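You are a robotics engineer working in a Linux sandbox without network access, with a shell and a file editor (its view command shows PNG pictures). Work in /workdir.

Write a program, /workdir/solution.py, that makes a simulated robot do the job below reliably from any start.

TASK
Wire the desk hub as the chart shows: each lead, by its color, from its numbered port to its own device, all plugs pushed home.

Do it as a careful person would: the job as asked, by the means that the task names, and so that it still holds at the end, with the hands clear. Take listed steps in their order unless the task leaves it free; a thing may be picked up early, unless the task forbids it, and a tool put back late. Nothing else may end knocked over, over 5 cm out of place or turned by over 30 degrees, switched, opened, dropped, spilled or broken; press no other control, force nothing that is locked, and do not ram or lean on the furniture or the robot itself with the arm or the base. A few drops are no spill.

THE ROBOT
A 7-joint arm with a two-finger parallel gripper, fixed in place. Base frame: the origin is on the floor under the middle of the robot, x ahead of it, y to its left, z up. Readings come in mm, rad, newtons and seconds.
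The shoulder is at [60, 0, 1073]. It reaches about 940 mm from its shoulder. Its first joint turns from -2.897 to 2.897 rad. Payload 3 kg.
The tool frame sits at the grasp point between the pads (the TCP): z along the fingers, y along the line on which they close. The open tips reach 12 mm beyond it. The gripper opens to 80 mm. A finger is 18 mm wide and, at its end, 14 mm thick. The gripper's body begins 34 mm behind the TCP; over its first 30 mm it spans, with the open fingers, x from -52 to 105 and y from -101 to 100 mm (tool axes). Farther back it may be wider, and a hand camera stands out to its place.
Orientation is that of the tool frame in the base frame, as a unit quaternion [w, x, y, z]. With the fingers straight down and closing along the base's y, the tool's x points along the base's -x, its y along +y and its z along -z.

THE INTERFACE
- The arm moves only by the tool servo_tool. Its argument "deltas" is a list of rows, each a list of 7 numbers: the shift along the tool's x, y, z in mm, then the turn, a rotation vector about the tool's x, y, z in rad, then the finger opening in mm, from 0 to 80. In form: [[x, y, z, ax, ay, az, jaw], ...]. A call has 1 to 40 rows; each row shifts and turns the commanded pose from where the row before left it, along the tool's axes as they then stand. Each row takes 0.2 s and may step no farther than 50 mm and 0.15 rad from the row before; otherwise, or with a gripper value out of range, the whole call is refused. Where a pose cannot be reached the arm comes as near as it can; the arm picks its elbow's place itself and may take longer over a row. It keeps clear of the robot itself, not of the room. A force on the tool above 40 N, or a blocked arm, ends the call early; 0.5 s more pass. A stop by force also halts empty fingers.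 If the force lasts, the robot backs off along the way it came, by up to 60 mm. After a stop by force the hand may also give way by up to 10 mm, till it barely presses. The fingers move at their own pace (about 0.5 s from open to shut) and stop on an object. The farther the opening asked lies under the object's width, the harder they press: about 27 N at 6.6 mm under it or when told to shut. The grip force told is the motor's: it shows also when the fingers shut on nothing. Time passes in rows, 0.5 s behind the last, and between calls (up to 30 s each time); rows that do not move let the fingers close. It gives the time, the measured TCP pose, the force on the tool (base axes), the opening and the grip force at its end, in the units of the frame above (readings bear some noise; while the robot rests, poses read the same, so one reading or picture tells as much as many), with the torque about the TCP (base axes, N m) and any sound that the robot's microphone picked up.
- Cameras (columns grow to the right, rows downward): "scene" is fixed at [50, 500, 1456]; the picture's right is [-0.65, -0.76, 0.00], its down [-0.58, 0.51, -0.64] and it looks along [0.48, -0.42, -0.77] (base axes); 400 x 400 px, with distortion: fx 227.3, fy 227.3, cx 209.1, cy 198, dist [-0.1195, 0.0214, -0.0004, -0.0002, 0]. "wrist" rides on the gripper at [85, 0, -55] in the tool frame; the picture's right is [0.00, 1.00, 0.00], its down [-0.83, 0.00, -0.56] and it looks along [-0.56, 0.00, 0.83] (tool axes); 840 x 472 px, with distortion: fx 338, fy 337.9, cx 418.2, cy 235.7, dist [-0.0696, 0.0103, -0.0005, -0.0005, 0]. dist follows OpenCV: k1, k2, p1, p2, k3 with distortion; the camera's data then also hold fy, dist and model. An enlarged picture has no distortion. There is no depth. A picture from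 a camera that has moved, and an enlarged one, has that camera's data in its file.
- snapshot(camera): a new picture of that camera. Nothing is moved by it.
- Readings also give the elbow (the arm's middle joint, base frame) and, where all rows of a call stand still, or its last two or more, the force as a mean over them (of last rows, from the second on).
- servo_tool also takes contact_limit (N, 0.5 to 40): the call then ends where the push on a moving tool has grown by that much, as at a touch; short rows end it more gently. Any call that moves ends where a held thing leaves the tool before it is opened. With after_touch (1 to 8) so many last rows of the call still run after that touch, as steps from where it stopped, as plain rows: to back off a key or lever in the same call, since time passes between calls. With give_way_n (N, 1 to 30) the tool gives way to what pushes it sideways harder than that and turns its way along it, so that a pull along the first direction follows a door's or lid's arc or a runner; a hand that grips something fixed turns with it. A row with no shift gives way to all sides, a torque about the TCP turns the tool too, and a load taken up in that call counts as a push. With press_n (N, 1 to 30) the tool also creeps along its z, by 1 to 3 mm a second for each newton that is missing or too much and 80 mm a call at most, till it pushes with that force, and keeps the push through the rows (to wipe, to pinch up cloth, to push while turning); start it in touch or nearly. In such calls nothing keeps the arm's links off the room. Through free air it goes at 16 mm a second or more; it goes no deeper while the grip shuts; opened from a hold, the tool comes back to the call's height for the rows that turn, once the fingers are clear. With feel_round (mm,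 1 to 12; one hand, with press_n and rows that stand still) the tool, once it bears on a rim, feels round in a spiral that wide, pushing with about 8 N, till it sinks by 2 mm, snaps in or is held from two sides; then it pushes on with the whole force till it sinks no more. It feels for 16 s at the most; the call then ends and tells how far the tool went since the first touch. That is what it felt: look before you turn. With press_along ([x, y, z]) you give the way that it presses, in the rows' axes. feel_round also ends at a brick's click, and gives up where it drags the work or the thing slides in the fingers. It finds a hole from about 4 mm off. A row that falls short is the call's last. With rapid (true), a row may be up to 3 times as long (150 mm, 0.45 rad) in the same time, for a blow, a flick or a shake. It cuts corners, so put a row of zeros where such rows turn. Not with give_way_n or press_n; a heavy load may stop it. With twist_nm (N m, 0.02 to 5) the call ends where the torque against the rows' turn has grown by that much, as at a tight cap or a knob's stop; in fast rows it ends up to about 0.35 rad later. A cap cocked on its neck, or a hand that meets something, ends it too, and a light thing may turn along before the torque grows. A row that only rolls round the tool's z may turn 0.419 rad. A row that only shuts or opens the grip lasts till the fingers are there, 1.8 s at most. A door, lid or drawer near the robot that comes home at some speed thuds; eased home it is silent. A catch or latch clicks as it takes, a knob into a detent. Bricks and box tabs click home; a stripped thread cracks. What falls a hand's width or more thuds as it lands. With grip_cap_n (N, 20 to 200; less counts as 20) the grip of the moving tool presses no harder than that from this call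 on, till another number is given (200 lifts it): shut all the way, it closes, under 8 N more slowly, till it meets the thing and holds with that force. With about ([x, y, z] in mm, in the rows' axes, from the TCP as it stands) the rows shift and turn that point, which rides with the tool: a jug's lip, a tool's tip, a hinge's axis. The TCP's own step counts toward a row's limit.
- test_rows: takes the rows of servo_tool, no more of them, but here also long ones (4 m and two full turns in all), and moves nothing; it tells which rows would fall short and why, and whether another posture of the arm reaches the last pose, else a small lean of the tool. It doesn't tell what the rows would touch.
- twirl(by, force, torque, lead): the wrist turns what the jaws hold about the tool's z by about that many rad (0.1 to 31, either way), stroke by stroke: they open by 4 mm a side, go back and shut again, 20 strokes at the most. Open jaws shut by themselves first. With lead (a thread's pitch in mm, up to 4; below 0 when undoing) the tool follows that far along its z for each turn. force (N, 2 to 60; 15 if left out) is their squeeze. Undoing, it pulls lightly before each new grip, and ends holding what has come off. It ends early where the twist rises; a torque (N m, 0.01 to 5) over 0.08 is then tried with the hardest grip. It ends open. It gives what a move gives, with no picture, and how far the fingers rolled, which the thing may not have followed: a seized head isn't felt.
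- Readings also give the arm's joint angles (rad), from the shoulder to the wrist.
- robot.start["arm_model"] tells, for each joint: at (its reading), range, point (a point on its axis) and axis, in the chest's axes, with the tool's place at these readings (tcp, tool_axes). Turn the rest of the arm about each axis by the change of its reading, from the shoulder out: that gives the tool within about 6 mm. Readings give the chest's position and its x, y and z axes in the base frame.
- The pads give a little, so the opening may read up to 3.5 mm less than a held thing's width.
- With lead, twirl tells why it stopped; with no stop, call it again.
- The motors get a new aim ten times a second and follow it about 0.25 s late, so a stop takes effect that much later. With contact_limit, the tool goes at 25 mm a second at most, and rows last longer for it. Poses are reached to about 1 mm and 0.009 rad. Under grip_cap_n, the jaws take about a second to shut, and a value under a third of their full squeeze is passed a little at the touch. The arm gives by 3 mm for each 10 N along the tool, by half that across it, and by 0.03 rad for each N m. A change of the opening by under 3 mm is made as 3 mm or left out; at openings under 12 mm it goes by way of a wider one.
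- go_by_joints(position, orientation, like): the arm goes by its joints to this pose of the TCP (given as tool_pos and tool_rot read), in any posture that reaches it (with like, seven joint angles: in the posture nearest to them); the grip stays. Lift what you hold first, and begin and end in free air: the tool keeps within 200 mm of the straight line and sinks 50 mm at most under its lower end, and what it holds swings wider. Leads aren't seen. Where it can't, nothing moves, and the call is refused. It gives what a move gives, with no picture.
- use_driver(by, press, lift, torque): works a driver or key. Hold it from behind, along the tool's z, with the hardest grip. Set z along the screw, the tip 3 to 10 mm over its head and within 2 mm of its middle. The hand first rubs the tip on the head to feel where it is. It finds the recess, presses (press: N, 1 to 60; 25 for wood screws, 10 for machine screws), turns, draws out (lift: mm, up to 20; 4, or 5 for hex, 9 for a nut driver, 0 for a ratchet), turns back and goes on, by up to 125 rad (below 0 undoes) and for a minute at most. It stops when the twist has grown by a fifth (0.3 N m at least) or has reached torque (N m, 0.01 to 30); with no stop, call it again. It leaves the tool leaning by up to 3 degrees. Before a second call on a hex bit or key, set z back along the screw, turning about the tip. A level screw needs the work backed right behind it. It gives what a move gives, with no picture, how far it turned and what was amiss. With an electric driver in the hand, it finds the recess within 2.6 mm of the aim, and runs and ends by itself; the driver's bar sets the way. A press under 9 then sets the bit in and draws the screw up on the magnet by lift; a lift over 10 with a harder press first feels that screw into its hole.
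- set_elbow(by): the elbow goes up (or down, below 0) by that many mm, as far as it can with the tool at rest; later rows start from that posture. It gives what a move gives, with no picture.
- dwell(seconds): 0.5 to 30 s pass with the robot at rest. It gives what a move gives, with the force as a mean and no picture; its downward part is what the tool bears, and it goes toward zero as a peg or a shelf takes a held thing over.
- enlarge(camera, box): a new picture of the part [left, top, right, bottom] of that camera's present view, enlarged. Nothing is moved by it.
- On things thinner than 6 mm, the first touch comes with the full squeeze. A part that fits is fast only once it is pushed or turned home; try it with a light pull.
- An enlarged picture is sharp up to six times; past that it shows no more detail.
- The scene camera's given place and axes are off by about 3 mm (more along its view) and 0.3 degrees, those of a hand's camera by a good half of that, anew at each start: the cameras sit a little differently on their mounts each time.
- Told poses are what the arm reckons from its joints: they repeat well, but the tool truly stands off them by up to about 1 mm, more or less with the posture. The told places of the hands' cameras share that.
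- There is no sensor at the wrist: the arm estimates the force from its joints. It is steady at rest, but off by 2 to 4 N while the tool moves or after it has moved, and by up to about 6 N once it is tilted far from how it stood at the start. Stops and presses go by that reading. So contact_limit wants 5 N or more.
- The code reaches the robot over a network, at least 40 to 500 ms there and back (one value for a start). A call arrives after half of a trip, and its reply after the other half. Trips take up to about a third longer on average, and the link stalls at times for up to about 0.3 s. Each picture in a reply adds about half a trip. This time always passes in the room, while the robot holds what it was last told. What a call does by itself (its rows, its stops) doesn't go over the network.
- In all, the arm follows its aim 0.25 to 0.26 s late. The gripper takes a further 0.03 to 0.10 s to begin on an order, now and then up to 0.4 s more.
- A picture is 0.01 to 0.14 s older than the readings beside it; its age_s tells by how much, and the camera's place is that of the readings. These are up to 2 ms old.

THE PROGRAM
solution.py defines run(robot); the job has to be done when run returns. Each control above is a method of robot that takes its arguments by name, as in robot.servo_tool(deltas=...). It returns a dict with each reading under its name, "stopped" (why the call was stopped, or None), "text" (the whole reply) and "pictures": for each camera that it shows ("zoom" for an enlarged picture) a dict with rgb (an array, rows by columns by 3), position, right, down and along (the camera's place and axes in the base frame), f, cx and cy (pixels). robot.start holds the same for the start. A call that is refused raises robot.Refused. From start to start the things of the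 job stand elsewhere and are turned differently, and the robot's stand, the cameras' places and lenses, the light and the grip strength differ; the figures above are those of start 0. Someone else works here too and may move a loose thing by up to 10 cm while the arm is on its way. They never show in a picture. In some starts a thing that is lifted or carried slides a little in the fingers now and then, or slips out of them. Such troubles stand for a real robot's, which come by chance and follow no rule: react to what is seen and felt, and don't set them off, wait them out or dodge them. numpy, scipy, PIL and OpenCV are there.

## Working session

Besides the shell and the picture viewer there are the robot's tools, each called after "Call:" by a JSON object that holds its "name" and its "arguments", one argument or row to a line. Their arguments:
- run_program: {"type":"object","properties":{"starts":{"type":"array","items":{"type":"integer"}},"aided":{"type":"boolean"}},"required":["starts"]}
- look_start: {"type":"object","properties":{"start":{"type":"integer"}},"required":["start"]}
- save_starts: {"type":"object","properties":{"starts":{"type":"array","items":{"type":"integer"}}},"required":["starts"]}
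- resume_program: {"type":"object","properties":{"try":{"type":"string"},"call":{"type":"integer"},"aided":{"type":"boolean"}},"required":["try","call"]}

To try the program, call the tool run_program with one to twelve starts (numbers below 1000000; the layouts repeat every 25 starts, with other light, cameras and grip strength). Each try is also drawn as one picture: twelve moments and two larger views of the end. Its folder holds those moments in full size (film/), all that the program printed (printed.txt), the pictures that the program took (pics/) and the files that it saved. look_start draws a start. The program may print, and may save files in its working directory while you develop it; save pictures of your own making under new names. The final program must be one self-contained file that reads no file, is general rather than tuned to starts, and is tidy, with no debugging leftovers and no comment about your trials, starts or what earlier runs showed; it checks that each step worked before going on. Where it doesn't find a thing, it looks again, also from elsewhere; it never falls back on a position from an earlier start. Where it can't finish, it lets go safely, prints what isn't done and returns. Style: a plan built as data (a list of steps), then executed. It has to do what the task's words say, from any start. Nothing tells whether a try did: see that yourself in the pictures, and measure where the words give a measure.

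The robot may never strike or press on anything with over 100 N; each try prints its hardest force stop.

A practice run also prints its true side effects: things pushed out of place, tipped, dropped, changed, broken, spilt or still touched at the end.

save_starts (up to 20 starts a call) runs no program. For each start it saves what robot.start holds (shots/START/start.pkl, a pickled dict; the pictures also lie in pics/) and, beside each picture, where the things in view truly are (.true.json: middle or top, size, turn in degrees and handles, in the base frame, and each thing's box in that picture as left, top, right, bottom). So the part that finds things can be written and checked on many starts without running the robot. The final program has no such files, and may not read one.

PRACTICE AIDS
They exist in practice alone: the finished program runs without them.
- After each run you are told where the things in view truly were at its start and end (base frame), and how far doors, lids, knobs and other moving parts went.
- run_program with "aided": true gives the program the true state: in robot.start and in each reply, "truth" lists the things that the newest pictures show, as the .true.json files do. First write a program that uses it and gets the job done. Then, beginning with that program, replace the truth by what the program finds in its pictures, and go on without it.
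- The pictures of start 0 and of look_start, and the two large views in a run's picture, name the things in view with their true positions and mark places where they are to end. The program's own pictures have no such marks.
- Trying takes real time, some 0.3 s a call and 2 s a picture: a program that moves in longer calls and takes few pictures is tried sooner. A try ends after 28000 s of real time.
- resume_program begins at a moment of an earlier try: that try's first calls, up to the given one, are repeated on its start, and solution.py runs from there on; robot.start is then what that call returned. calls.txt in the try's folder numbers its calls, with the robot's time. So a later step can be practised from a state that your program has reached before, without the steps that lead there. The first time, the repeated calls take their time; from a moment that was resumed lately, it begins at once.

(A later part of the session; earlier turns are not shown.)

```bash
cd /workdir && cat src/e_arm.py src/d_leads.py src/d2_hand.py
```

```text
# ---------------------------------------------------------------- the arm


def between(a, b, share):
    spin = Rotation.from_matrix(b.R @ a.R.T).as_rotvec()
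    return Pose(a.p + share * (b.p - a.p), Rotation.from_rotvec(share * spin).as_matrix() @ a.R)


def apart(a, b):
    """Distance and angle between two poses."""
    return np.linalg.norm(a.p - b.p), Rotation.from_matrix(a.R @ b.R.T).magnitude()


class Arm:
    """Absolute moves and pictures, in a frame of choice, on top of the robot's relative rows."""

    def __init__(self, robot):
        self.robot = robot
        self.reading = robot.start
        self.frame, self.mount = STILL, STILL
        self.jaw = float(np.clip(robot.start["width"], 0, 80))
        self.sounds = Counter()
        self._aim = self._measured()  # Estimate of the commanded pose, in the base frame.

    def _measured(self):
        w, x, y, z = self.reading["tool_rot"]
        return Pose(np.array(self.reading["tool_pos"], float), Rotation.from_quat([x, y, z, w]).as_matrix())

    @property
    def pose(self):
        return self.frame.inverse() @ self._measured()

    @property
    def aim(self):
        return self.frame.inverse() @ self._aim

    @property
    def force(self):
        return self.frame.R.T @ np.array(self.reading["force"], float)

    @property
    def width(self):
        return self.reading["width"]

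    def _shoulder_from_wrist(self, pose):
        """How far the shoulder would be behind the wrist along the tool's axis, and off that axis."""
        *across, along = (self.frame @ pose).inverse().apply(SHOULDER)
        return -along - WRIST_BACK, np.hypot(*across) - WRIST_ASIDE

    def stretch(self, pose):
        return np.hypot(*self._shoulder_from_wrist(pose))

    def reaches(self, pose, spare=0.0):
        """Whether the arm gets to a pose with its elbow up, clear of the mast and of its wrist's stops."""
        hand, stretch = self.frame @ pose, self.stretch(pose)
        if not LEAST_STRETCH < stretch < MOST_STRETCH - spare:
            return False
        behind, aside = self._shoulder_from_wrist(pose)
        forearm = np.arccos((FOREARM ** 2 + stretch ** 2 - UPPER_ARM ** 2) / (2 * FOREARM * stretch))
        azimuth = heading(hand.apply([0, 0, -WRIST_BACK]) - SHOULDER)
        return (forearm - np.arctan2(aside, behind) < MOST_WRIST_BEND and azimuth < MOST_AZIMUTH
                and -2.6 < wrap(azimuth - hand.yaw) < 1.9)

    def _take(self, reading):
        self.reading = reading
        self.sounds.update(re.findall("snap|pop", str(reading.get("heard"))))
        if reading["stopped"]:
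            self._aim = self._measured()
        return not reading["stopped"]

    def push(self, *poses, step=30.0, **options):
        """Command a path once, in rows of at most step mm; False if it was stopped."""
        rows = []
        for pose in poses:
            start, goal = self._aim, self.frame @ pose
            distance, angle = apart(start, goal)
            count = int(max(distance / step, angle / 0.1)) + 1
            for i in range(count):
                row = between(start, goal, i / count).inverse() @ between(start, goal, (i + 1) / count)
                rows.append([*row.p, *Rotation.from_matrix(row.R).as_rotvec(), self.jaw])
            self._aim = goal
        rows = np.array(rows).tolist()
        return all(self._take(self.robot.servo_tool(deltas=rows[i:i + 40], **options)) for i in range(0, len(rows), 40))

    def move(self, *poses, within=3.0, **options):
        """Follow a free path; True if the tool ends within so many mm of its last pose."""
        for path in (poses, poses[-1:], poses[-1:]):
            if not self.push(*path, **options):
                return False
            distance, angle = apart(self.pose, poses[-1])
            self._aim = between(self._aim, self._measured(), 1.0 if distance > 1.6 or angle > 0.02 else 0.4)
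            if distance <= within and angle <= 0.03:
                return True
        return False

    def hop(self, hand):
        """Go by the joints to a base-frame pose, with the elbow up if that can be; False if there is no way."""
        azimuth = heading(hand.p - SHOULDER)
        like = [azimuth, 0.3, 0.0, 2.2, 0.0, 0.7, np.clip(wrap(azimuth - hand.yaw + 0.75) - 0.75, -3.5, 2.0)]
        x, y, z, w = Rotation.from_matrix(hand.R).as_quat()
        for posture in ({"like": like}, {}):
            try:
                self._take(self.robot.go_by_joints(position=hand.p.tolist(), orientation=[w, x, y, z], **posture))
            except self.robot.Refused:
                continue
            self._aim = self._measured()
            return True
        return False

    def travel(self, pose):
        """Go through free air, in hops short enough to stay near the straight line; True if it got there."""
        start, goal = self._measured(), self.frame @ pose
        distance, angle = apart(start, goal)
        count = int(max(distance / 240, angle / 1.0)) + 1
        for i in range(count):
            hand = between(start, goal, (i + 1) / count)
            if not self.hop(hand):
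                self.move(self.frame.inverse() @ hand)
        return apart(self.pose, pose)[0] < 5

    def leave_mast(self):
        """An arm that starts far to the left may have its forearm behind the mast, and must then go over it."""
        if heading(self._measured().p - SHOULDER) > 1.75 and not self.hop(hand_round_base(1.6, 430, 1070, 10)):
            for waypoint in WAY_OVER_MAST:
                self.hop(hand_round_base(*waypoint))

    def feel_round(self, force):
        """Press toward the faces and feel for a hole."""
        along = (self.aim.R.T @ [1, 0, 0]).tolist()
        self._take(self.robot.servo_tool(deltas=[[0, 0, 0, 0, 0, 0, self.jaw]] * 5, press_n=force, press_along=along,
                                         feel_round=4.5))

    def set_jaw(self, opening):
        self.jaw = float(opening)
        self.push(self.aim)

    def picture(self, box=None):
        """A base-frame view of the wrist camera, enlarged if a box is given."""
        if box is None:
            return View(self.robot.snapshot(camera="wrist")["pictures"]["wrist"])
        return View(self.robot.enlarge(camera="wrist", box=box)["pictures"]["zoom"])

    def look(self, box=None):
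        return self.picture(box).moved(self.frame, self.mount)


# ---------------------------------------------------------------- finding plugs


@dataclass(frozen=True)
class Plug:
    """Plug axes: x toward its tip, z up, the origin in the middle of its body's front."""
    color: str
    pose: Pose
    width: float
    misfit: float


def middle_of(plug_pose):
    return plug_pose.apply([-BODY_LENGTH / 2, 0, 0])


def pose_about(middle, yaw):
    """The pose of a level plug with its middle at this point."""
    return level_pose(middle, yaw) @ level_pose([BODY_LENGTH / 2, 0, 0])


class LeadView:
    """How much each pixel of a rig-frame view shows each lead's color, and where that can be told."""

    def __init__(self, view, seated=()):
        self.view = view
        rows, cols = view.rgb.shape[:2]
        pixels = grid(np.arange(0.0, rows, 4), np.arange(0.0, cols, 4))[..., ::-1] + 1.5
        rays = view.rays(pixels)
        on_desk = (view.pose.p - rays * view.pose.p[2] / np.minimum(rays[..., 2:], -1e-3))[..., :2]
        desk = view.clear(pixels) & ((on_desk > WORK_LOW) & (on_desk < WORK_HIGH)).all(-1)
        self.known = cv2.resize(np.float32(desk), (cols, rows))
        for socket in seated:
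            blank_out(self.known, view, level_pose(socket.centre), plug_parts(socket.plug_width, 1.5)[:2])

        def shrunk(image):
            return cv2.resize(image, desk.shape[::-1], interpolation=cv2.INTER_AREA)

        self.desk_color = np.median(shrunk(view.rgb)[desk], 0)
        rgb = cv2.GaussianBlur(view.rgb, (0, 0), 0.7) / self.desk_color
        self.masks = color_masks(rgb)
        colored, gray = sum(self.masks.values()), np.float32(rgb.mean(-1))
        bare = desk & ~ndimage.binary_dilation(shrunk(colored) > 0.1, iterations=2)
        filled = shrunk(gray)[tuple(ndimage.distance_transform_edt(~bare, return_indices=True)[1])]
        kernel = 2 * round(5 * view.focal[0] / view.pose.p[2]) + 5
        level = cv2.resize(np.float32(cv2.medianBlur(np.uint8((100 * filled).clip(1, 255)), kernel)), (cols, rows))
        self.masks["white"] = ((100 * gray / level - 1.15) / 0.3).clip(0, 1) * (1 - colored)
        self.any_lead = colored + self.masks["white"]

    def evidence(self, color):
        """Per pixel: the color's mask, and the weight it has where no other lead or thing is in the way."""
        mask = self.masks[color]
        return np.dstack([mask, self.known * (1 - 2 * (self.any_lead - mask)).clip(0, 1), self.known])


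def color_masks(rgb):
    hue, saturation = hue_and_saturation(rgb)
    nearest = np.argmin([np.abs(wrap(hue - HUES[name])) for name in HUES], 0)
    return {name: np.float32(nearest == i) * np.float32(2 * saturation / SATURATIONS[name] - 0.5).clip(0, 1)
            for i, name in enumerate(HUES)}


def color_maps(looks, color, points):
    """How much all views, and the views on average, show the color at these points; half where it is hidden."""
    mask, weight, known = np.moveaxis([look.view.sample(points, look.evidence(color)) for look in looks], -1, 0)
    in_sight = known.sum(0) > 1.5
    hull = (1 - weight * (1 - mask)).min(0) * (0.5 + 0.5 * weight.max(0))
    return hull * in_sight, ((weight * mask).sum(0) + 0.05) / (weight.sum(0) + 0.1) * in_sight


def plug_scores(top, cord, cells, yaws):
    """How well two maps of a color, at the height of plugs and of cords, show a plug at each cell and heading."""
    spins = np.array([turn_about(2, yaw)[:2, :2].T for yaw in yaws])

    def share(image, xs, ys):
        probes = grid(np.array(xs) + BODY_LENGTH / 2, ys).reshape(-1, 2)
        return sample(image, (cells[:, None, None] + probes @ spins)[..., ::-1]).mean(-1)

    body, behind = np.linspace(-BODY_LENGTH + 2, -2, 6), -BODY_LENGTH - np.array([5, 9, 13, 17, 21])
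    freer, fuller = np.sort([share(top, body, [y]) for y in (-12, 12)], 0)
    return (share(top, body, [-5, 0, 5]) - 0.55 * freer - 0.2 * fuller - 0.5 * share(top, [3, 5], [-6.5, 6.5])
            - 0.5 * share(top, behind[:2], [-7, 7]) + 0.5 * share(cord, behind, [0])
            - 0.3 * share(cord, [14, 18, 22], [0]) + 0.05 * np.cos(yaws))


def guess_plugs(looks, color, low, high):
    """Level poses between two corners on the desk where the color has a plug's shape, each with its score."""
    points = grid(*(np.arange(a - 50.0, b + 50.0) for a, b in zip(low, high)), [PLUG_HEIGHT / 2])[:, :, 0]
    top = color_maps(looks, color, points + 4.5 * UP)[0]
    cord = cv2.dilate(color_maps(looks, color, points + UP)[1], np.ones((3, 3)))
    guesses, yaws = [], np.radians(np.arange(0, 360, 5))
    for _ in range(3):
        cells = np.argwhere((cv2.blur(top, (9, 9)) > 0.55)[50:-50, 50:-50]) + 50
        cells = cells[cells.sum(1) % 2 == 0][:3000]
        scores = plug_scores(top, cord, cells, yaws) if len(cells) else np.zeros((1, 1))
        if scores.max() < 0.8:
            break
        cell, turn = np.unravel_index(scores.argmax(), scores.shape)
        middle = points[tuple(cells[cell])]
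        guesses.append((scores.max(), pose_about(middle, yaws[turn])))
        top[(np.abs((points - middle) @ turn_about(2, yaws[turn])) < [20, 9.5, 1]).all(-1)] = 0
    return guesses


def bevelled_box(xs, half_width, half_height, bevel=0.9):
    corners = grid(xs, [-half_width, half_width], [-half_height, half_height]).reshape(-1, 3)
    inward = -np.sign(corners - corners.mean(0)) * bevel
    return np.vstack([corners + inward * (1 - axis) for axis in np.eye(3)])


def plug_parts(width, margin=0.0):
    """The corners of a plug's body, strain relief and tip."""
    parts = ((-BODY_LENGTH, 0, width / 2, PLUG_HEIGHT / 2), (-BODY_LENGTH - RELIEF_LENGTH, 2 - BODY_LENGTH, 3.8, 3.8),
             (-2, 10, 6.2, 2.4))
    return [bevelled_box([rear - margin, front + margin], y + margin, z + margin) for rear, front, y, z in parts]


def blank_out(image, view, pose, parts):
    for part in parts:
        corners = view.project(pose.apply(part))
        if corners.min() > -500:
            cv2.fillConvexPoly(image, cv2.convexHull(np.int32(corners.round())), 0)


def coverage(view, points, pixels, softness=0.7):
    """How much the outline of a convex solid covers these pixels."""
    corners = view.project(points)
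    corners = corners[cv2.convexHull(np.float32(corners), returnPoints=False)[:, 0]]
    normals = (np.roll(corners, -1, 0) - corners) @ [[0, -1], [1, 0]]
    normals /= np.linalg.norm(normals, axis=1, keepdims=True) + 1e-9
    outside = (pixels @ normals.T - (corners * normals).sum(1)).max(1)
    return 1 / (1 + np.exp(np.clip(outside / softness, -30, 30)))


def color_patches(looks, color, pose, margin, neighbours=()):
    """Per view, the pixels round a plug at this pose that no other lead or plug hides, with the color's mask there."""
    patches, around = [], pose.apply(bevelled_box([-BODY_LENGTH - margin, 6], 13.5, 8))
    for look in looks:
        corners = look.view.project(around)
        if look.view.inside(corners).any() and corners.min() > -500:
            pixels = grid(*(np.arange(a, b, 1.5) for a, b in zip(corners.min(0), corners.max(0)))).reshape(-1, 2)
            mask, weight, _ = sample(look.evidence(color), pixels).T
            keep = (weight > 0.5) & (coverage(look.view, around, pixels) > 0.5)
            for other, part in product(neighbours, plug_parts(PLUG_WIDTHS["wide"], 2.5)[:2]):
                keep &= coverage(look.view, other.apply(part), pixels) < 0.5
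            patches.append((look.view, pixels[keep], mask[keep]))
    return patches


def outline_misses(patches, color, pose, width):
    """Per pixel, how much more of the color shows than a plug explains. Of white, only the top is sure to show."""
    body, relief, tip = plug_parts(width)
    sure, maybe = (body[body[:, 2] > 0], [body, relief, tip]) if color == "white" else (body, [body, relief])
    misses = [np.zeros(0)]
    for view, pixels, mask in patches:
        most = np.max([coverage(view, pose.apply(part), pixels) for part in maybe], 0)
        misses.append(mask - np.clip(mask, coverage(view, pose.apply(sure), pixels), most))
    return np.concatenate(misses)


def fit_plug(looks, color, guess, neighbours, widths):
    """The plug, of one of these widths, whose outline agrees best with the color in all views."""
    patches, usual, spread = color_patches(looks, color, guess, 6, neighbours), np.mean(widths) - 0.6, 0.4 + np.ptp(widths)

    def residuals(values):
        misses = outline_misses(patches, color, guess @ small_pose(values), values[6])
        return np.r_[misses, values[2:5] / [1.2, 0.06, 0.06], (values[6] - usual) / spread]

    fit = least_squares(residuals, [0] * 6 + [usual], x_scale=[1, 1, 1, 0.1, 0.1, 0.05, 1], ftol=1e-3, max_nfev=15)
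    return Plug(color, guess @ small_pose(fit.x), fit.x[6] + 0.6, np.mean(fit.fun ** 2))


def find_plugs(looks, color, widths, low=WORK_LOW, high=WORK_HIGH):
    """The loose plugs of a color, the surest first."""
    guesses, plugs = guess_plugs(looks, color, low, high), []
    for score, pose in guesses:
        neighbours = [other for _, other in guesses[:2] if other is not pose and apart(other, pose)[0] < 60]
        plug = fit_plug(looks, color, pose, neighbours, widths)
        if plug.misfit > 0.015:
            about_face = fit_plug(looks, color, pose_about(middle_of(pose), pose.yaw + np.pi), neighbours, widths)
            plug = about_face if about_face.misfit < 0.75 * plug.misfit else plug
        plugs.append((score, plug))
    plugs = [(score - 5 * plug.misfit, plug) for score, plug in plugs if 9 < plug.width < 21 and plug.pose.p[2] < 20]
    return [plug for score, plug in sorted(plugs, key=lambda entry: -entry[0]) if score > 0.75]


def stand_out(look, color, socket):
    """How far a plug stands out of its socket, counting its skew as well; None if it isn't in it."""
    patches = color_patches([look], color, level_pose(socket.centre), 16)
    options = list(product(np.arange(-2, 12, 0.5), (0, -4, 4, -8, 8, -12, 12, -17, 17)))
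    poses = [level_pose(socket.centre - [gap, 0, 0], np.radians(skew)) for gap, skew in options]
    misses = [np.sum(outline_misses(patches, color, pose, socket.plug_width - 0.6) ** 2) for pose in poses]
    gap, skew = options[np.argmin(misses)]
    shown = sum(np.sum(mask ** 2) for _, _, mask in patches)
    stand_out.info = gap, skew, min(misses) / (shown + 1e-9)
    return gap + 1.5 * max(abs(skew) - 4, 0) if min(misses) < 0.22 * shown else None


def fit_held_plug(view, color, socket, expected):
    """The pose of the plug between the fingers, from its edges in a close-up; None where they don't show."""
    rgb = cv2.GaussianBlur(view.rgb, (0, 0), 1.6) + 20
    hue, saturation = hue_and_saturation(rgb / np.median(rgb, (0, 1)))
    bright = np.log(rgb.min(-1))
    tinted = np.cos(2 * wrap(hue - HUES[color]).clip(-1, 1)) * saturation if color in HUES else bright / 2
    tinted = (tinted / 0.13 - 0.3).clip(0, 1) if color in HUES else tinted
    tinted_or_glaring = np.maximum(tinted, view.rgb.max(-1) > 235)
    off_socket = np.ones_like(bright)
    blank_out(off_socket, view, level_pose(socket.centre), [grid([0], [-12, 12], [-socket.size[1] / 2 - 2.2, 12]).reshape(-1, 3)])

    def edge(axis, side):
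        step = np.tanh(np.linalg.norm(np.gradient(np.log(rgb), axis=axis), axis=-1) / 0.05)
        falls = [-side * np.gradient(cv2.GaussianBlur(np.float32(image), (0, 0), 4), axis=axis)
                 for image in (tinted_or_glaring, tinted, bright)]
        return step * np.maximum((10 * falls[0]).clip(0.08, 1), (8 * np.maximum(*falls[1:])).clip(0, 0.35))

    half, rear, top = socket.plug_width / 2, 1.5 - BODY_LENGTH, PLUG_HEIGHT / 2
    edges = [(edge(0, 1) * (0.3 + 0.7 * off_socket), grid([-1.3], np.linspace(2.5 - half, half - 2.5, 5), [top])),
             (edge(0, -1), grid([rear], [2 - half, 3.5 - half, half - 3.5, half - 2], [-top]))]
    for side in (-1, 1):
        edges.append((edge(1, side), np.array([[rear, side * half, z] for z in (-3, -1, 1, 3)]
                                              + [[x, side * (half - 0.4), top - 1.3] for x in (-3, -6)])))
    best, steps = np.zeros(4), np.array([1.5, 0.35, 0.35, np.radians(1)])
    for reach in ((8, 6, 22, 15), (4, 4, 4, 4), (4, 4, 4, 4)):
        *shifts, pitches = (middle + step * np.arange(-n, n + 1) for middle, step, n in zip(best, steps, reach))
        shifts = grid(*shifts).reshape(-1, 3)
        strengths = np.array([[view.sample(expected.apply(shifts[:, None] + points.reshape(-1, 3) @ turn_about(1, pitch).T),
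                                           slope).mean(-1) for slope, points in edges] for pitch in pitches])
        scores = np.sqrt(strengths).mean(1) - 0.006 * np.linalg.norm(shifts, axis=1) - 0.3 * np.abs(pitches)[:, None]
        i, j = np.unravel_index(scores.argmax(), scores.shape)
        best, steps = np.r_[shifts[j], pitches[i]], steps / 3
    fit_held_plug.info = best, strengths[i, :, j]
    return expected @ Pose(best[:3] - [0, 0, EDGE_BLOOM], turn_about(1, best[3])) if strengths[i, :, j].min() > 0.02 else None
```

```bash
cd /workdir && cat src/a_base.py src/z_dev.py; cat sm.py lg.sh pv.py mp.py
```

```text
"""Wire the desk hub as its chart shows, with the hand camera and a two-finger gripper."""
import re
from collections import Counter, defaultdict
from copy import copy
from dataclasses import dataclass, replace
from itertools import combinations, permutations, product

import cv2
import numpy as np
from scipy import ndimage
from scipy.optimize import least_squares, linear_sum_assignment, minimize
from scipy.spatial.transform import Rotation

UP = np.array([0.0, 0.0, 1.0])
SHOULDER = np.array([60.0, 0.0, 1073.0])
WRIST_BACK, WRIST_ASIDE = 207.0, 88.0  # The wrist's centre, behind the TCP and off the tool's axis.
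UPPER_ARM, FOREARM = 326.6, 392.8
MOST_WRIST_BEND = 0.33  # How far the tool can point outward from the forearm's line.
LEAST_STRETCH, MOST_STRETCH = 270.0, 692.0  # Its usable distance from the shoulder.
MOST_AZIMUTH = 1.88  # Farther to the left stands the robot's camera mast.
# Azimuth, radius, height and tilt of the hand on its way from behind that mast over its top.
WAY_OVER_MAST = [(2.4, 450, 1120, 10), (2.85, 450, 1150, 15), (2.85, 350, 1760, 110), (1.7, 350, 1760, 110),
                 (1.3, 450, 1450, 60), (1.3, 400, 1063, 10)]
DESK_Z = 740.0  # Usual desk height; refined from the sockets.

# The hub and its devices stand in a row with their faces in one plane. Rig axes, in mm:
# x into the faces, y to the left, z up from the desk, the origin under the hub's face.
SOCKET_Z = 36.0
BOX_DEPTH = 66.0
HUB_HALF_WIDTH, HUB_HEIGHT, DEVICE_HALF_WIDTH = 110.0, 72.0, 35.0
DIGIT_ROW_X = 14.0
WORK_LOW, WORK_HIGH = (-350.0, -381.0), (0.0, 520.0)  # Corners of the part of the desk that is searched.

BODY_LENGTH, PLUG_HEIGHT, RELIEF_LENGTH, CORD_LENGTH = 29.5, 11.0, 14.0, 370.0
PLUG_WIDTHS = {"wide": 17.0, "small": 14.0}
MAP_CELL, MAP_HEIGHTS = 1.5, np.array([2.0, 5, 8, 11, 14, 18, 22, 26, 30, 34, 38])
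CORD_STEP = 5.0

# The chart leans back behind the hub. Its lines run from a row of device tiles, in the order
# in which the devices stand, down to a dark bar with the port numbers.
CHART_LEAN = np.radians(14)
CHART_BAR = (126.0, 147.0, 24.0)  # Half width, height of its middle, half height.
CHART_PORT_ENDS, CHART_DEVICE_ENDS = (42.0, 179.0), (67.3, 247.0)  # Pitch and height of the line ends.

HUES = dict(zip(("red", "orange", "yellow", "green", "blue"), np.radians([2.5, 22.5, 46.5, 128, -138])))
SATURATIONS = dict(zip(HUES, (0.6, 0.6, 0.6, 0.42, 0.52)))
COLORS = [*HUES, "white"]

FINGER_THICKNESS = 14.0
PAD_GIVE = 1.0  # The opening reads so much less than a held plug's width.
CARRY_Z = 88.0  # The TCP's height while it carries a plug over the other cords.
HIGH_Z = 190.0  # Its height where the trailing cord would sweep other plugs along.
ASIDE_Z = 30.0  # Its height while it sets a plug aside.
OVER_CORDS = 4.5  # So much higher the fingertips stay to take a plug beside a cord that lies on the desk.
TUG = 9.0  # The most, in newtons, that a cord is pulled.
CORD_OPENING = 16.0
TILTS = (4, 9, 14, 20, 25, 29)  # Of the fingers on a plug, in degrees.

CAMERA_PLACE = np.array([85.0, 0.0, -55.0])  # In tool axes.
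MOUNT_SPREAD = np.array([1.5, 1.5, 2.5, 0.003, 0.003, 0.003])  # Doubt about the camera's seat, in its axes.
HAND_BOX = [300, 260, 540, 440]  # The part of the wrist picture that shows a held plug.
EDGE_BLOOM = 0.4  # A held plug's edges show so much too high.
FINGER_BAND = 0.24  # Tangent of the angle below the wrist camera's axis where the fingertips begin.


@dataclass(frozen=True)
class Socket:
    name: str
    y: float
    size: tuple  # Width and height of the dark opening.
    box_height: float
    end: str  # Which plug of a lead it takes.
    tip: float  # Length of that plug's metal tip.

    @property
    def centre(self):
        return np.array([0.0, self.y, SOCKET_Z])

    @property
    def plug_width(self):
        return PLUG_WIDTHS[self.end]


PORTS = [Socket(f"port {n}", 119.0 - 34 * n, (12.6, 5.0), HUB_HEIGHT, "wide", 9.0) for n in range(1, 7)]
DEVICES = [
    Socket("DRIVE", 341.0, (9.4, 3.8), 105.0, "small", 6.5),
    Socket("CARDS", 253.0, (9.4, 3.8), 70.0, "small", 6.5),
    Socket("LIGHT", 165.0, (6.4, 6.4), 82.0, "small", 10.0),
    Socket("MIC", -165.0, (9.4, 3.8), 77.0, "small", 6.5),
    Socket("VIDEO", -253.0, (9.4, 3.8), 70.0, "small", 6.5),
    Socket("FAN", -341.0, (6.4, 6.4), 125.0, "small", 10.0),
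]
SOCKETS = PORTS + DEVICES
BOXES = [(0.0, HUB_HALF_WIDTH, HUB_HEIGHT)] + [(d.y, DEVICE_HALF_WIDTH, d.box_height) for d in DEVICES]


# ---------------------------------------------------------------- geometry


def turn_about(axis, angle):
    return Rotation.from_rotvec(np.eye(3)[axis] * angle).as_matrix()


def wrap(angle):
    return (angle + np.pi) % (2 * np.pi) - np.pi


def heading(vectors):
    return np.arctan2(vectors[..., 1], vectors[..., 0])


def unit(yaws):
    return np.stack([np.cos(yaws), np.sin(yaws)], -1)


def grid(*axes):
    return np.stack(np.meshgrid(*axes, indexing="ij"), -1)


@dataclass(frozen=True)
class Pose:
    p: np.ndarray
    R: np.ndarray

    def __matmul__(self, other):
        return Pose(self.p + self.R @ other.p, self.R @ other.R)

    def inverse(self):
        return Pose(-self.R.T @ self.p, self.R.T)

    def apply(self, points):
        return np.asarray(points, float) @ self.R.T + self.p

    def shifted(self, x=0.0, y=0.0, z=0.0):
        return Pose(self.p + [x, y, z], self.R)

    @property
    def yaw(self):
        return np.arctan2(-self.R[0, 1], self.R[1, 1])


def level_pose(p, yaw=0.0):
    return Pose(np.array(p, float), turn_about(2, yaw))


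def small_pose(values):
    return Pose(np.array(values[:3], float), Rotation.from_rotvec(values[3:6]).as_matrix())


STILL = level_pose([0, 0, 0])


def hand_pose(p, yaw=0.0, tilt=0.0):
    """Fingers down and leaning toward the heading yaw by tilt degrees, the camera behind them."""
    return Pose(np.array(p, float), turn_about(2, yaw) @ turn_about(1, np.pi - np.radians(tilt)))


def hand_round_base(azimuth, radius, height, tilt):
    return hand_pose([SHOULDER[0] + radius * np.cos(azimuth), radius * np.sin(azimuth), height], azimuth, tilt)


class View:
    """A picture with its camera."""

    def __init__(self, picture):
        self.rgb = np.asarray(picture["rgb"], np.float32)
        axes = np.array([picture["right"], picture["down"], picture["along"]], float).T
        self.pose = Pose(np.array(picture["position"], float), Rotation.from_matrix(axes).as_matrix())
        self.focal = np.array([picture["f"], picture.get("fy", picture["f"])], float)
        self.centre = np.array([picture["cx"], picture["cy"]], float)
        self.dist = np.array(picture.get("dist", np.zeros(5)), float)

    def project(self, points):
        """Pixels of points; those behind the camera or far off its axis land outside the picture."""
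        q = (np.asarray(points, float) - self.pose.p) @ self.pose.R
        depth = np.maximum(q[..., 2], 1e-3)
        x, y = np.clip(q[..., 0] / depth, -9, 9), np.clip(q[..., 1] / depth, -9, 9)
        k1, k2, p1, p2, k3 = self.dist
        r2 = x * x + y * y
        gain = 1 + r2 * (k1 + r2 * (k2 + r2 * k3))
        u = x * gain + 2 * p1 * x * y + p2 * (r2 + 2 * x * x)
        v = y * gain + p1 * (r2 + 2 * y * y) + 2 * p2 * x * y
        pixels = np.stack([u, v], -1) * self.focal + self.centre
        return np.where((r2 < 4)[..., None], pixels, -1e3)

    def rays(self, pixels):
        flat = (np.asarray(pixels, float).reshape(-1, 1, 2) - self.centre) / self.focal
        ideal = cv2.undistortPoints(flat, np.eye(3), self.dist)[:, 0]
        return (np.c_[ideal, np.ones(len(ideal))] @ self.pose.R.T).reshape(np.shape(pixels)[:-1] + (3,))

    def inside(self, pixels):
        rows, cols = self.rgb.shape[:2]
        return ((pixels >= 0) & (pixels <= [cols - 1, rows - 1])).all(-1)

    def clear(self, pixels):
        """Which pixels lie in the picture and short of the band that the fingers reach into."""
        return self.inside(pixels) & (pixels[..., 1] < self.centre[1] + FINGER_BAND * self.focal[1])

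    def moved(self, frame=None, mount=None):
        """The same picture in another frame, or with its camera corrected in its own axes."""
        view = copy(self)
        view.pose = (frame or STILL).inverse() @ self.pose @ (mount or STILL)
        return view

    def sample(self, points, image=None):
        return sample(self.rgb if image is None else image, self.project(points))

    def log_gray(self, blur=0.6):
        return np.log(cv2.GaussianBlur(self.rgb.mean(2), (0, 0), blur) + 6)


def sample(image, pixels, method=cv2.INTER_LINEAR):
    """Values of an image at an array of sub-pixel places; zero outside it."""
    flat = pixels.reshape(-1, 2).astype(np.float32)
    count, cols = len(flat), 4096
    padded = np.zeros((-(-count // cols) * cols, 2), np.float32)
    padded[:count] = flat
    values = cv2.remap(image, padded.reshape(-1, cols, 2), None, method)
    return values.reshape(-1, *image.shape[2:])[:count].reshape(pixels.shape[:-1] + image.shape[2:])


# ================= development logging (not part of the final program)
import pickle, time, traceback
_run = run


def run(robot):
    out = open('log.txt', 'w'); data = []; st = dict(n=0, job=None, truth={})
    np.set_printoptions(precision=1, suppress=True, linewidth=250)
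    def P(*a): print(*a, file=out); out.flush()
    def fmt(v):
        if isinstance(v, Pose): return f'{v.p}@{np.degrees(v.yaw):.0f}'
        if isinstance(v, Plug): return f'Plug({v.color} {fmt(v.pose)} w{v.width:.1f} m{v.misfit:.3f} roll{np.degrees(np.arcsin(v.pose.R[2,1])):.0f} pitch{np.degrees(np.arcsin(v.pose.R[2,0])):.0f})'
        if isinstance(v, Hold): return f'Hold(b{v.back:.1f} a{v.above:.1f} t{v.tilt:.1f} y{np.degrees(v.yaw):.0f}{"S" * v.shallow})'
        if isinstance(v, SetAside): return f'{fmt(v.step)} to {fmt(v.place)}'
        if isinstance(v, Pull): return f'[{fmt(v.start)} {fmt(v.end)}] cost {v.cost:.1f}'
        if callable(v): return ''
        if isinstance(v, Connect): return v.color + '>' + v.socket.name.replace(' ', '')
        if isinstance(v, Socket): return v.name
        if isinstance(v, np.ndarray): return str(v) if v.size < 7 else f'arr{v.shape}'
        if isinstance(v, (list, tuple)): return '[' + ' '.join(fmt(x) for x in v[:24]) + ']'
        if isinstance(v, dict): return '{' + ' '.join(f'{fmt(k)}:{fmt(x)}' for k, x in v.items()) + '}'
        if isinstance(v, (LeadView, View)): return f'v{getattr(getattr(v, "view", v), "n", "")}'
        if isinstance(v, (Job, Arm, DeskMap)): return ''
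        if isinstance(v, (float, np.floating)): return f'{v:.2f}'
        return str(v)
    class Proxy:
        def __getattr__(self, name):
            f = getattr(robot, name)
            if name in ('start', 'Refused'): return f
            def call(**kw):
                try: r = f(**kw)
                except robot.Refused as e:
                    P('      REFUSED', name, e); raise
                st['n'] += 1; arm = st['job'].arm
                for t in r.get('truth') or []: st['truth'][t['name']] = (st['n'], t)
                if 'tool_pos' in r:
                    F = arm.frame.R.T @ r['force']; p = arm.frame.inverse().apply(r['tool_pos'])
                    opts = {k: v for k, v in kw.items() if k in ('contact_limit', 'feel_round', 'press_n')}
                    q = np.array(r['joint angles'])
                    if name != 'go_by_joints' or r['stopped'] or r.get('heard') or abs(q[2]) > .8:
                        P(f"      #{st['n']} t{r['clock']:.0f} {name[:5]} p{p} F{F} w{r['width']} {opts or ''} {r.get('heard') or ''} {(r['stopped'] or '')[:110]}", f'q{q}' if abs(q[2]) > .8 else '')
                elif 'pictures' in r:
                    data.append(dict(n=st['n'], kind=name, frame=(arm.frame.p, arm.frame.R), mount=(arm.mount.p, arm.mount.R), tool=(arm.pose.p, arm.pose.R), width=arm.width, truth=r.get('truth'), ctx=dict(st.get('ctx', {}))))
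                return r
            return call
    def draw(desk, plug, cord, hands, label, k=1.0):
        im = np.zeros(desk.own.shape[:2] + (3,), np.uint8) + np.uint8(np.clip(desk._room, 0, 48) * 1.2)[..., None]
        im[desk.foreign.any(-1)] = (150, 150, 150); im[desk.foreign[..., 4:].any(-1)] = (255, 255, 255); im[desk.own.any(-1)] = (160, 80, 0); im[desk.own[..., :2].any(-1)] = (255, 160, 0)
        im = cv2.resize(im, None, fx=MAP_CELL * k, fy=MAP_CELL * k, interpolation=cv2.INTER_NEAREST)
        poly = lambda pts, c, cl=True: cv2.polylines(im, [np.int32(((np.asarray(pts)[..., :2] - desk.low) * k)[..., ::-1])], cl, c, 1)
        if cord is not None: poly(cord, (255, 0, 0), False)
        poly(plug.apply([[0, 8, 0], [0, -8, 0], [-29.5, -8, 0], [-29.5, 8, 0]]), (255, 0, 255))
        for (pose, o), c in zip(hands, ((0, 255, 0), (0, 200, 255))):
            for sg in (-1, 1): poly(pose.apply([[a, sg * b, 12] for a, b in ((-9, o / 2), (9, o / 2), (9, o / 2 + 14), (-9, o / 2 + 14))]), c)
        im = np.ascontiguousarray(im[::-1, ::-1]); cv2.putText(im, label, (4, im.shape[0] - 6), 0, .45, (255, 255, 0), 1)
        data.append(dict(n=st['n'], kind='map' if cord is not None else 'gripmap', png=cv2.imencode('.png', im[:, :, ::-1])[1]))
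    def wrap_fn(owner, name):
        f = getattr(owner, name) if owner else globals()[name]
        def g(*a, **k):
            loud = name in LOUD
            if name == 'connect' and a[0].arm.reading['clock'] > 1800: raise TimeoutError('dev time limit')
            if name in ('connect', 'set_aside'): st['step'] = getattr(a[1], 'step', a[1])
            if loud: P(f'{"" if name in ("connect", "set_aside") else "  "}> #{st["n"]} {name}', fmt(a))
            if name == 'plug_in': st['ctx'] = dict(color=a[1].color, socket=a[1].socket.name, hold=(a[2].back, a[2].above, a[2].tilt))
            r = f(*a, **k); extra = ''
            if name == 'sight_socket':
                if len(a) > 2: P('    socket off', None if r is None else r - a[1].centre)
                return r
            if name == 'round_plug': st['desk'] = a[0]; return r
            if name == 'choose_pull':
                extra = f'limit {a[6]:.1f}'; sl = st.pop('slide', None); u = r or sl
                draw(a[1], a[2], a[3], [(h, 16 if r else 0) for h in ((u.start, u.end) if u else ())], f'{st["n"]} {fmt(st["step"])} pull {r and round(r.cost, 1)} slide {sl and round(sl.cost, 1)}')
            if name == 'choose_slide': st['slide'] = r
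            if name == 'choose_grip':
                draw(st['desk'], a[1], None, [(a[1] @ r[0].hand, r[1])] if r[0] else [], f'{st["n"]} {fmt(st["step"])}')
            if name == 'stand_out':
                P('    seat', a[1], a[2].name, np.round(raw[name].info, 2).tolist()); return r
            if name == 'fit_held_plug':
                b, s = raw[name].info; extra = f'slip {b[:3]} pitch {np.degrees(b[3]):.1f} edges {s.min():.2f}'
            P(f'  < #{st["n"]} {name}', fmt(a[1:3]) if name in ('note_plugs',) else '', '->', fmt(r), extra)
            if name == 'measure_rig': P('  rig', fmt(a[0].arm.frame), 'mount', a[0].arm.mount.p)
            if name == 'locate':
                nm = f'{a[1].color} {a[1].socket.end} plug'
                if nm in st['truth']:
                    n, t = st['truth'][nm]; fr = a[0].arm.frame
                    if r[0]: P(f'    truth #{n} in plug axes', r[0].pose.inverse().apply(fr.inverse().apply(t['centre'])), 'dyaw', round(np.degrees(wrap(np.radians(t.get('yaw', 0) + 90) - fr.yaw - r[0].pose.yaw)), 1), 'tilt', t.get('tilt'))
                    else: P(f'    truth #{n} at', fr.inverse().apply(t['centre']))
                if r[0]: data.append(dict(n=st['n'], kind='locate', color=a[1].color, plug=(r[0].pose.p, r[0].pose.R, r[0].width)))
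            return r
        if owner: setattr(owner, name, g)
        else: raw[name] = f; g.__dict__ = f.__dict__; globals()[name] = g
    LOUD = ('connect', 'plug_in', 'lay_down', 'survey', 'turn_over', 'reseat', 'draw_cord', 'set_aside'); raw = {}
    for name in ('find_rig', 'measure_rig', 'read_wiring', 'survey', 'note_plugs', 'locate', 'connect', 'grasp', 'is_still_there', 'draw_cord', 'way_over', 'lay_down', 'plug_in', 'push_home', 'check_seats', 'line_up', 'reseat', 'turn_over', 'carry', 'set_aside'):
        if hasattr(Job, name): wrap_fn(Job, name)
    wrap_fn(DeskMap, 'round_plug')
    for name in ('choose_grip', 'choose_pull', 'choose_slide', 'free_place', 'is_covered', 'fit_held_plug', 'sight_socket', 'stand_out', 'spot_hub', 'search_rig', 'make_plan'):
        if name in globals(): wrap_fn(None, name)
    init = Job.__init__
    def init2(self, r): init(self, r); st['job'] = self
    Job.__init__ = init2
    pic = Arm.picture
    def pic2(self, box=None):
        v = pic(self, box); v.n = st['n']; return v
    Arm.picture = pic2
    t0 = time.process_time()
    try: _run(Proxy())
    except TimeoutError: print('DEV TIME LIMIT', [str(s) for s in st['job'].seated].__len__())
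    except Exception:
        P(traceback.format_exc()); print('CRASH', traceback.format_exc()[-400:])
    finally:
        P('cpu', time.process_time() - t0, 'sounds', dict(st['job'].arm.sounds)); pickle.dump(data, open('log.pkl', 'wb'))
import sys,re
run=sys.argv[1]; bad='-b' in sys.argv
for st in [a for a in sys.argv[2:] if a[0]!='-']:
    print('==',st); L=open(f'runs/{run}_start{st}/log.txt').read().split('\n'); cur=None; ok=[]
    def flush():
        global cur
        if cur:
            s=' '.join(cur)
            clean=not re.search(r'POP|STOP|tug|survey|LOST|MISS|PULL|SLIDE|CROWD|FAIL|feel',s); nm=cur[0].split()[1]; nm=nm[0]+re.sub('ort|~.*','',nm.split('>')[1])[:2]
            if bad and clean and s.endswith('OK'): ok.append(nm+('=' if '~' in s else ''))
            elif bad and clean and '~' in s and 'lay_down' in s: ok.append(nm+'~')
            else:
                if ok: print('   ok:',' '.join(ok)); ok.clear()
                print(s)
        cur=None
    for l in L:
        m=re.match(r'> #(\d+) (?:connect|set_aside) \[ (\S+?)(?: to \[\s*(\S+)\s+(\S+) .*)?\]',l)
        if m: flush(); cur=[f'{m[1]} {m[2]}'+(f'~to({float(m[3]):.0f},{float(m[4]):.0f})' if m[3] else '')]; phase=''; continue
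        if 'check_seats' in l:
            flush(); g=re.findall(r'(\w+>\w+):(\S+?)[ }]',l); print('   seats',re.search(r'#\d+',l)[0],' '.join(f'{a}:{b}' for a,b in g if b=='None' or float(b)>3.4)); continue
        if re.search('Error|Traceback',l): print(l[:200])
        if cur is None:
            if ' pop' in l and l.strip().startswith('#'): print('   POP',l[:70])
            continue
        if m:=re.search(r'locate  -> \[Plug\(\w+ \[\s*(\S+)\s+(\S+)\s+(\S+?)\s*\]@(\S+) w(\S+) m(\S+)',l): cur.append(f'({float(m[1]):.0f},{float(m[2]):.0f},{float(m[3]):.0f}@{m[4]} m{m[6][1:]})')
        elif 'locate  -> [None' in l: cur.append('NOTFOUND')
        elif m:=re.search(r'truth #\d+ in plug axes \[\s*(\S+)\s+(\S+)\s+(\S+?)\s*\] dyaw (\S+)',l):
            if abs(float(m[2]))>2 or abs(float(m[1])+16)>4 or abs(float(m[4]))>6: cur.append(f'ERR[{m[1]},{m[2]},{m[3]},{m[4]}]')
        elif m:=re.search(r'choose_grip  -> (\[None|\[Hold\(b(\d+)\S* a\S+ t(\d+)\S* y(\S+)\) (\d+)\S* (\S+)\])',l): cur.append('NOGRIP' if m[1]=='[None' else f'b{m[2]}t{m[3]}y{m[4]}'+(f' CROWD{float(m[6]):.0f}' if float(m[6])>1.5 else ''))
        elif m:=re.search(r'> #(\d+) (pull|slide|draw_cord) \[ (.*) cost (\S+?)\]',l): cur.append(f'PULL#{m[1]} '+re.sub(r'\[\s*(-?\d+)\.\d*\s+(-?\d+)\.\d*\s+\S+\s*\]',r'\1,\2',m[3])+' c'+m[4])
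        elif 'survey [' in l: cur.append('survey')
        elif 'is_still_there  -> False' in l: cur.append('MOVED')
        elif 'is_covered  -> True' in l: cur.append('cov')
        elif m:=re.search(r'grasp  -> (\w+)',l): cur.append('w'+w if m[1]=='True' else f'blocked z{z}')
        elif m:=re.search(r'fit_held_plug .*slip \[\s*(\S+)\s+(\S+)\s+(\S+?)\s*\] pitch (\S+) edges (\S+)',l):
            v=[float(x) for x in m.groups()]
            if abs(v[0])>3.5 or abs(v[1])>1.2 or abs(v[2]-.4)>1.5 or abs(v[3])>3.5 or v[4]<.03: cur.append('H[%.0f,%.1f,%.1f,p%.0f,e%.2f]'%tuple(v))
        elif 'line_up  -> None' in l: cur.append('ASKEW')
        elif 'push_home  -> False' in l: cur.append('MISS')
        elif 'carry  -> False' in l: cur.append('CARRYFAIL')
        elif m:=re.search(r'truth #\d+ at (.*)',l): cur.append('true'+m[1])
        elif m:=re.search(r'> #\d+ (plug_in|lay_down|turn_over|reseat)',l): phase=m[1]; cur.append(m[1]) if m[1]!='plug_in' else 0
        elif m:=re.search(r'(connect|set_aside)  -> (\w+)',l): cur.append('OK' if m[2]=='True' else 'x')
        elif m:=re.match(r'\s+#(\d+) t\d+ \w+ p\[\s*(\S+)\s+(\S+)\s+(\S+?)\s*\] F\[(.*?)\] w(\S+)',l):
            w=m[6]; z=m[4]
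            if ' pop' in l: cur.append(f'POP#{m[1]}')
            if 'feel_round' in l: cur.append('feel')
            if 'passed its limit' in l: cur.append(f'STOP#{m[1]}')
            if 'left the tool' in l: cur.append(f'LOST#{m[1]}')
            if re.search("'contact_limit': (9.0|7.2)",l) and 'stopped' in l and 'left the' not in l: cur.append(f'tug#{m[1]}')
    flush()
    if ok: print('   ok:',' '.join(ok))
#!/bin/bash
# lg.sh RUN from to : log lines between call numbers
awk -v a=$2 -v b=$3 '{ if (match($0,/#[0-9]+/)) n=substr($0,RSTART+1,RLENGTH-1)+0; if ($1!="truth") m=n; if (m>=a && m<=b) print }' runs/$1/log.txt | cut -c1-${4:-200}
import sys,cv2,numpy as np,glob,os,pickle
# pv.py RUN cols scale n n n ... -> view/a.png (rotated so that faces are at top)
def pics(r):
    e=[x for x in pickle.load(open(f'runs/{r}/log.pkl','rb')) if x['kind'] in('snapshot','enlarge')]
    f=sorted([x for x in glob.glob(f'runs/{r}/pics/*.png') if not os.path.basename(x).startswith('000')],key=lambda s:int(os.path.basename(s).split('_')[0]))
    return {a['n']:(b,a) for a,b in zip(e,f)}
if __name__=='__main__':
  run,cols,k=sys.argv[1],int(sys.argv[2]),float(sys.argv[3]); ims=[]; cache={}
  for n in sys.argv[4:]:
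    r=run
    if ':' in n: r,n=n.split(':'); r=run.split('_')[0]+'_start'+r
    if r not in cache: cache[r]=pics(r)
    n=min(cache[r],key=lambda m:abs(m-int(n))); f=cache[r][n][0]
    im=cv2.imread(f)[::-1,::-1]
    if 'wrist' in f: im=im[110:]
    else: im=cv2.resize(im,None,fx=570/im.shape[1],fy=570/im.shape[1],interpolation=cv2.INTER_AREA)
    im=cv2.resize(im,None,fx=k,fy=k,interpolation=cv2.INTER_AREA if k<1 else cv2.INTER_CUBIC)
    g=130/max(np.median(im),20); im=np.clip(im*min(g,2.5),0,255).astype(np.uint8)
    cv2.putText(im,f'{r.split("start")[1]}:{n}',(4,16),0,.55,(0,255,255),2); ims.append(im)
  h=max(i.shape[0] for i in ims); w=max(i.shape[1] for i in ims)
  ims=[np.pad(i,((0,h-i.shape[0]+2),(0,w-i.shape[1]+2),(0,0)),constant_values=90) for i in ims]
  while len(ims)%cols: ims.append(np.zeros_like(ims[0]))
  cv2.imwrite('view/a.png',np.vstack([np.hstack(ims[i:i+cols]) for i in range(0,len(ims),cols)]))
import sys,pickle,cv2,numpy as np
# mp.py RUN cols start[:n] ... ; -g for grip maps
run,cols=sys.argv[1],int(sys.argv[2]); kind='gripmap' if '-g' in sys.argv else 'map'; ims=[]
for a in [a for a in sys.argv[3:] if a[0]!='-']:
    s,*ns=a.split(':'); E=[e for e in pickle.load(open(f'runs/{run}_start{s}/log.pkl','rb')) if e['kind']==kind]
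    if ns: E=[min((e for e in E if e['n']>=int(n)),key=lambda e:e['n']) for n in ns]
    for e in E:
        im=cv2.imdecode(e['png'],1); cv2.putText(im,s,(4,16),0,.5,(0,255,255),1); ims.append(im)
h=max(i.shape[0] for i in ims); w=max(i.shape[1] for i in ims)
ims=[np.pad(i,((0,h-i.shape[0]+2),(0,w-i.shape[1]+2),(0,0)),constant_values=90) for i in ims]
while len(ims)%cols: ims.append(np.zeros_like(ims[0]))
im=np.vstack([np.hstack(ims[i:i+cols]) for i in range(0,len(ims),cols)]); k=min(1,1500/im.shape[1])
cv2.imwrite('view/a.png',cv2.resize(im,None,fx=k,fy=k,interpolation=cv2.INTER_AREA))
```

```bash
cd /workdir && ./lg.sh 022_start45 499 562 220; python3 pv.py 022_start45 2 0.9 503 536 540 770 773 776
```

```text
      #499 t798 servo p[ -69.8 -164.5  150. ] F[ 0.9 -1.8 -0.2] w19.2    
      #500 t800 servo p[ -69.7 -164.8  150.1] F[ 0.9 -1.5  0.3] w79.9    
  < #500 connect  -> True 
> #500 connect [ blue>FAN]
  < #506 note_plugs [[v502 v504 v506] blue] -> {[blue wide]:Plug(blue [ -99.8 -120.6    5.1]@10 w17.3 m0.003 roll1 pitch-1) [blue small]:Plug(blue [-90.8 -70.9   5.3]@36 w14.1 m0.003 roll0 pitch-1)} 
  < #512 note_plugs [[v508 v510 v512] blue] -> {[blue wide]:Plug(blue [-100.1 -121.1    5.8]@9 w17.1 m0.003 roll-1 pitch0) [blue small]:Plug(blue [-91.  -71.    5.7]@36 w14.3 m0.010 roll3 pitch-1)} 
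  < #512 locate  -> [Plug(blue [-91.  -71.    5.7]@36 w14.3 m0.010 roll3 pitch-1) [v508 v510 v512]] 
  < #512 choose_grip  -> [Hold(b15.0 a12.5 t4.0 y0S) 20.00 3.52] 
  < #518 choose_pull  -> None limit 7.3
      #520 t825 servo p[-103.1  -80.3   83.1] F[-0.2 -1.   0. ] w20.0    
  < #521 is_still_there  -> True 
      #522 t827 servo p[-102.6  -79.6   34. ] F[ 0.5 -0.9  2.1] w20.0    
      #523 t830 servo p[-102.7  -80.    18.2] F[ 0.6 -0.7  0.8] w20.0 {'contact_limit': 6}   
      #524 t831 servo p[-102.7  -79.9   18.3] F[ 0.6 -0.7  0.6] w12.9    
  < #524 grasp  -> True 
  < #524 is_covered  -> False 
  < #524 free_place  -> [-105.2 -310.     5.5]@-0 
  > #524 lay_down [ blue>FAN Hold(b14.7 a12.8 t4.0 y0S) [-105.2 -310.     5.5]@-0 88.00]
      #525 t835 servo p[-103.   -80.    88.2] F[ 0.5 -0.4 -2.2] w12.9 {'contact_limit': 9.0}   
      #526 t845 servo p[-119.7 -310.1   87.4] F[ 1.3  2.  -0.4] w12.9 {'contact_limit': 9.0}   
  < #526 carry  -> True 
      #527 t849 servo p[-120.3 -310.2   19. ] F[0.7 0.9 1.9] w12.9 {'contact_limit': 6}   
      #528 t851 servo p[-120.  -310.    18.6] F[-0.1  0.3  0.4] w20.7    
      #529 t852 servo p[-120.1 -310.1   48.4] F[-0.6 -0.  -1.2] w20.4    
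      #530 t854 servo p[-140.1 -309.8  150.2] F[-0.1  0.6  0.7] w20.4    
      #531 t855 servo p[-140.1 -309.9  150.2] F[-0.2  0.7  0.4] w79.9    
  < #531 lay_down  -> None 
  < #531 connect  -> False 
> #531 connect [ blue>FAN]
  < #537 note_plugs [[v533 v535 v537] blue] -> {[blue small]:Plug(blue [-104.2 -293.9    6.6]@-7 w15.3 m0.031 roll7 pitch-2)} 
  < #537 locate  -> [Plug(blue [-104.2 -293.9    6.6]@-7 w15.3 m0.031 roll7 pitch-2) [v533 v535 v537]] 
  < #537 choose_grip  -> [Hold(b30.0 a10.3 t29.0 y0) 28.00 1.75] 
      #539 t864 servo p[-134.2 -290.1   79.8] F[0.2 0.  0.5] w28.9    
  < #540 is_still_there  -> True 
      #541 t866 servo p[-134.6 -290.7   32.1] F[ 0.5 -0.5  1.3] w28.9    
      #542 t869 servo p[-134.8 -290.8   15.5] F[ 1.1 -0.6  0.7] w28.5 {'contact_limit': 6}   
      #543 t870 servo p[-134.8 -290.7   15.5] F[ 0.8 -0.8  0.4] w16.6    
  < #543 grasp  -> True 
      #544 t871 servo p[-134.8 -290.7   15.5] F[ 1.  -0.7  0.3] w27.8    
      #545 t872 servo p[-134.8 -290.1   45.5] F[ 0.4 -0.9 -0.3] w27.8 {'contact_limit': 20}   
      #546 t877 servo p[-153.9 -290.8  150.3] F[ 0.6 -0.7 -2. ] w27.8 {'contact_limit': 20}   
      #547 t879 servo p[-154.  -290.9  150.1] F[ 0.6 -0.7 -2. ] w79.9    
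  < #547 connect  -> False 
> #547 connect [ blue>FAN]
  < #553 note_plugs [[v549 v551 v553] blue] -> {[blue wide]:Plug(blue [-95.1 -99.5   5.5]@57 w17.2 m0.005 roll-1 pitch-3) [blue small]:Plug(blue [-104.7 -293.8    7.1]@-7 w15.1 m0.034 roll5 pitch-1)} 
  < #553 locate  -> [Plug(blue [-104.7 -293.8    7.1]@-7 w15.1 m0.034 roll5 pitch-1) [v549 v551 v553]] 
  < #553 choose_grip  -> [Hold(b23.0 a12.5 t4.0 y0S) 28.00 0.45] 
      #555 t888 servo p[-127.9 -291.    83.5] F[-0.4 -0.3  0.8] w28.1    
  < #556 is_still_there  -> True 
      #557 t890 servo p[-127.1 -290.5   33.8] F[ 0.5 -0.5  1.3] w28.1    
      #558 t892 servo p[-127.1 -290.2   17.7] F[-0.1 -0.2  0.3] w28.1 {'contact_limit': 6}   
      #559 t893 servo p[-127.7 -290.    17.6] F[ 1.2 -0.9  0.3] w16.3    
  < #559 grasp  -> True 
      #560 t894 servo p[-127.7 -290.    17.5] F[ 1.3 -1.  -0.1] w28.1    
      #561 t896 servo p[-127.7 -289.8   47.6] F[ 0.9 -1.  -1. ] w28.1 {'contact_limit': 20}   
      #562 t901 servo p[-147.3 -290.7  150.3] F[ 0.3 -0.6 -1.7] w28.1 {'contact_limit': 20}   
```

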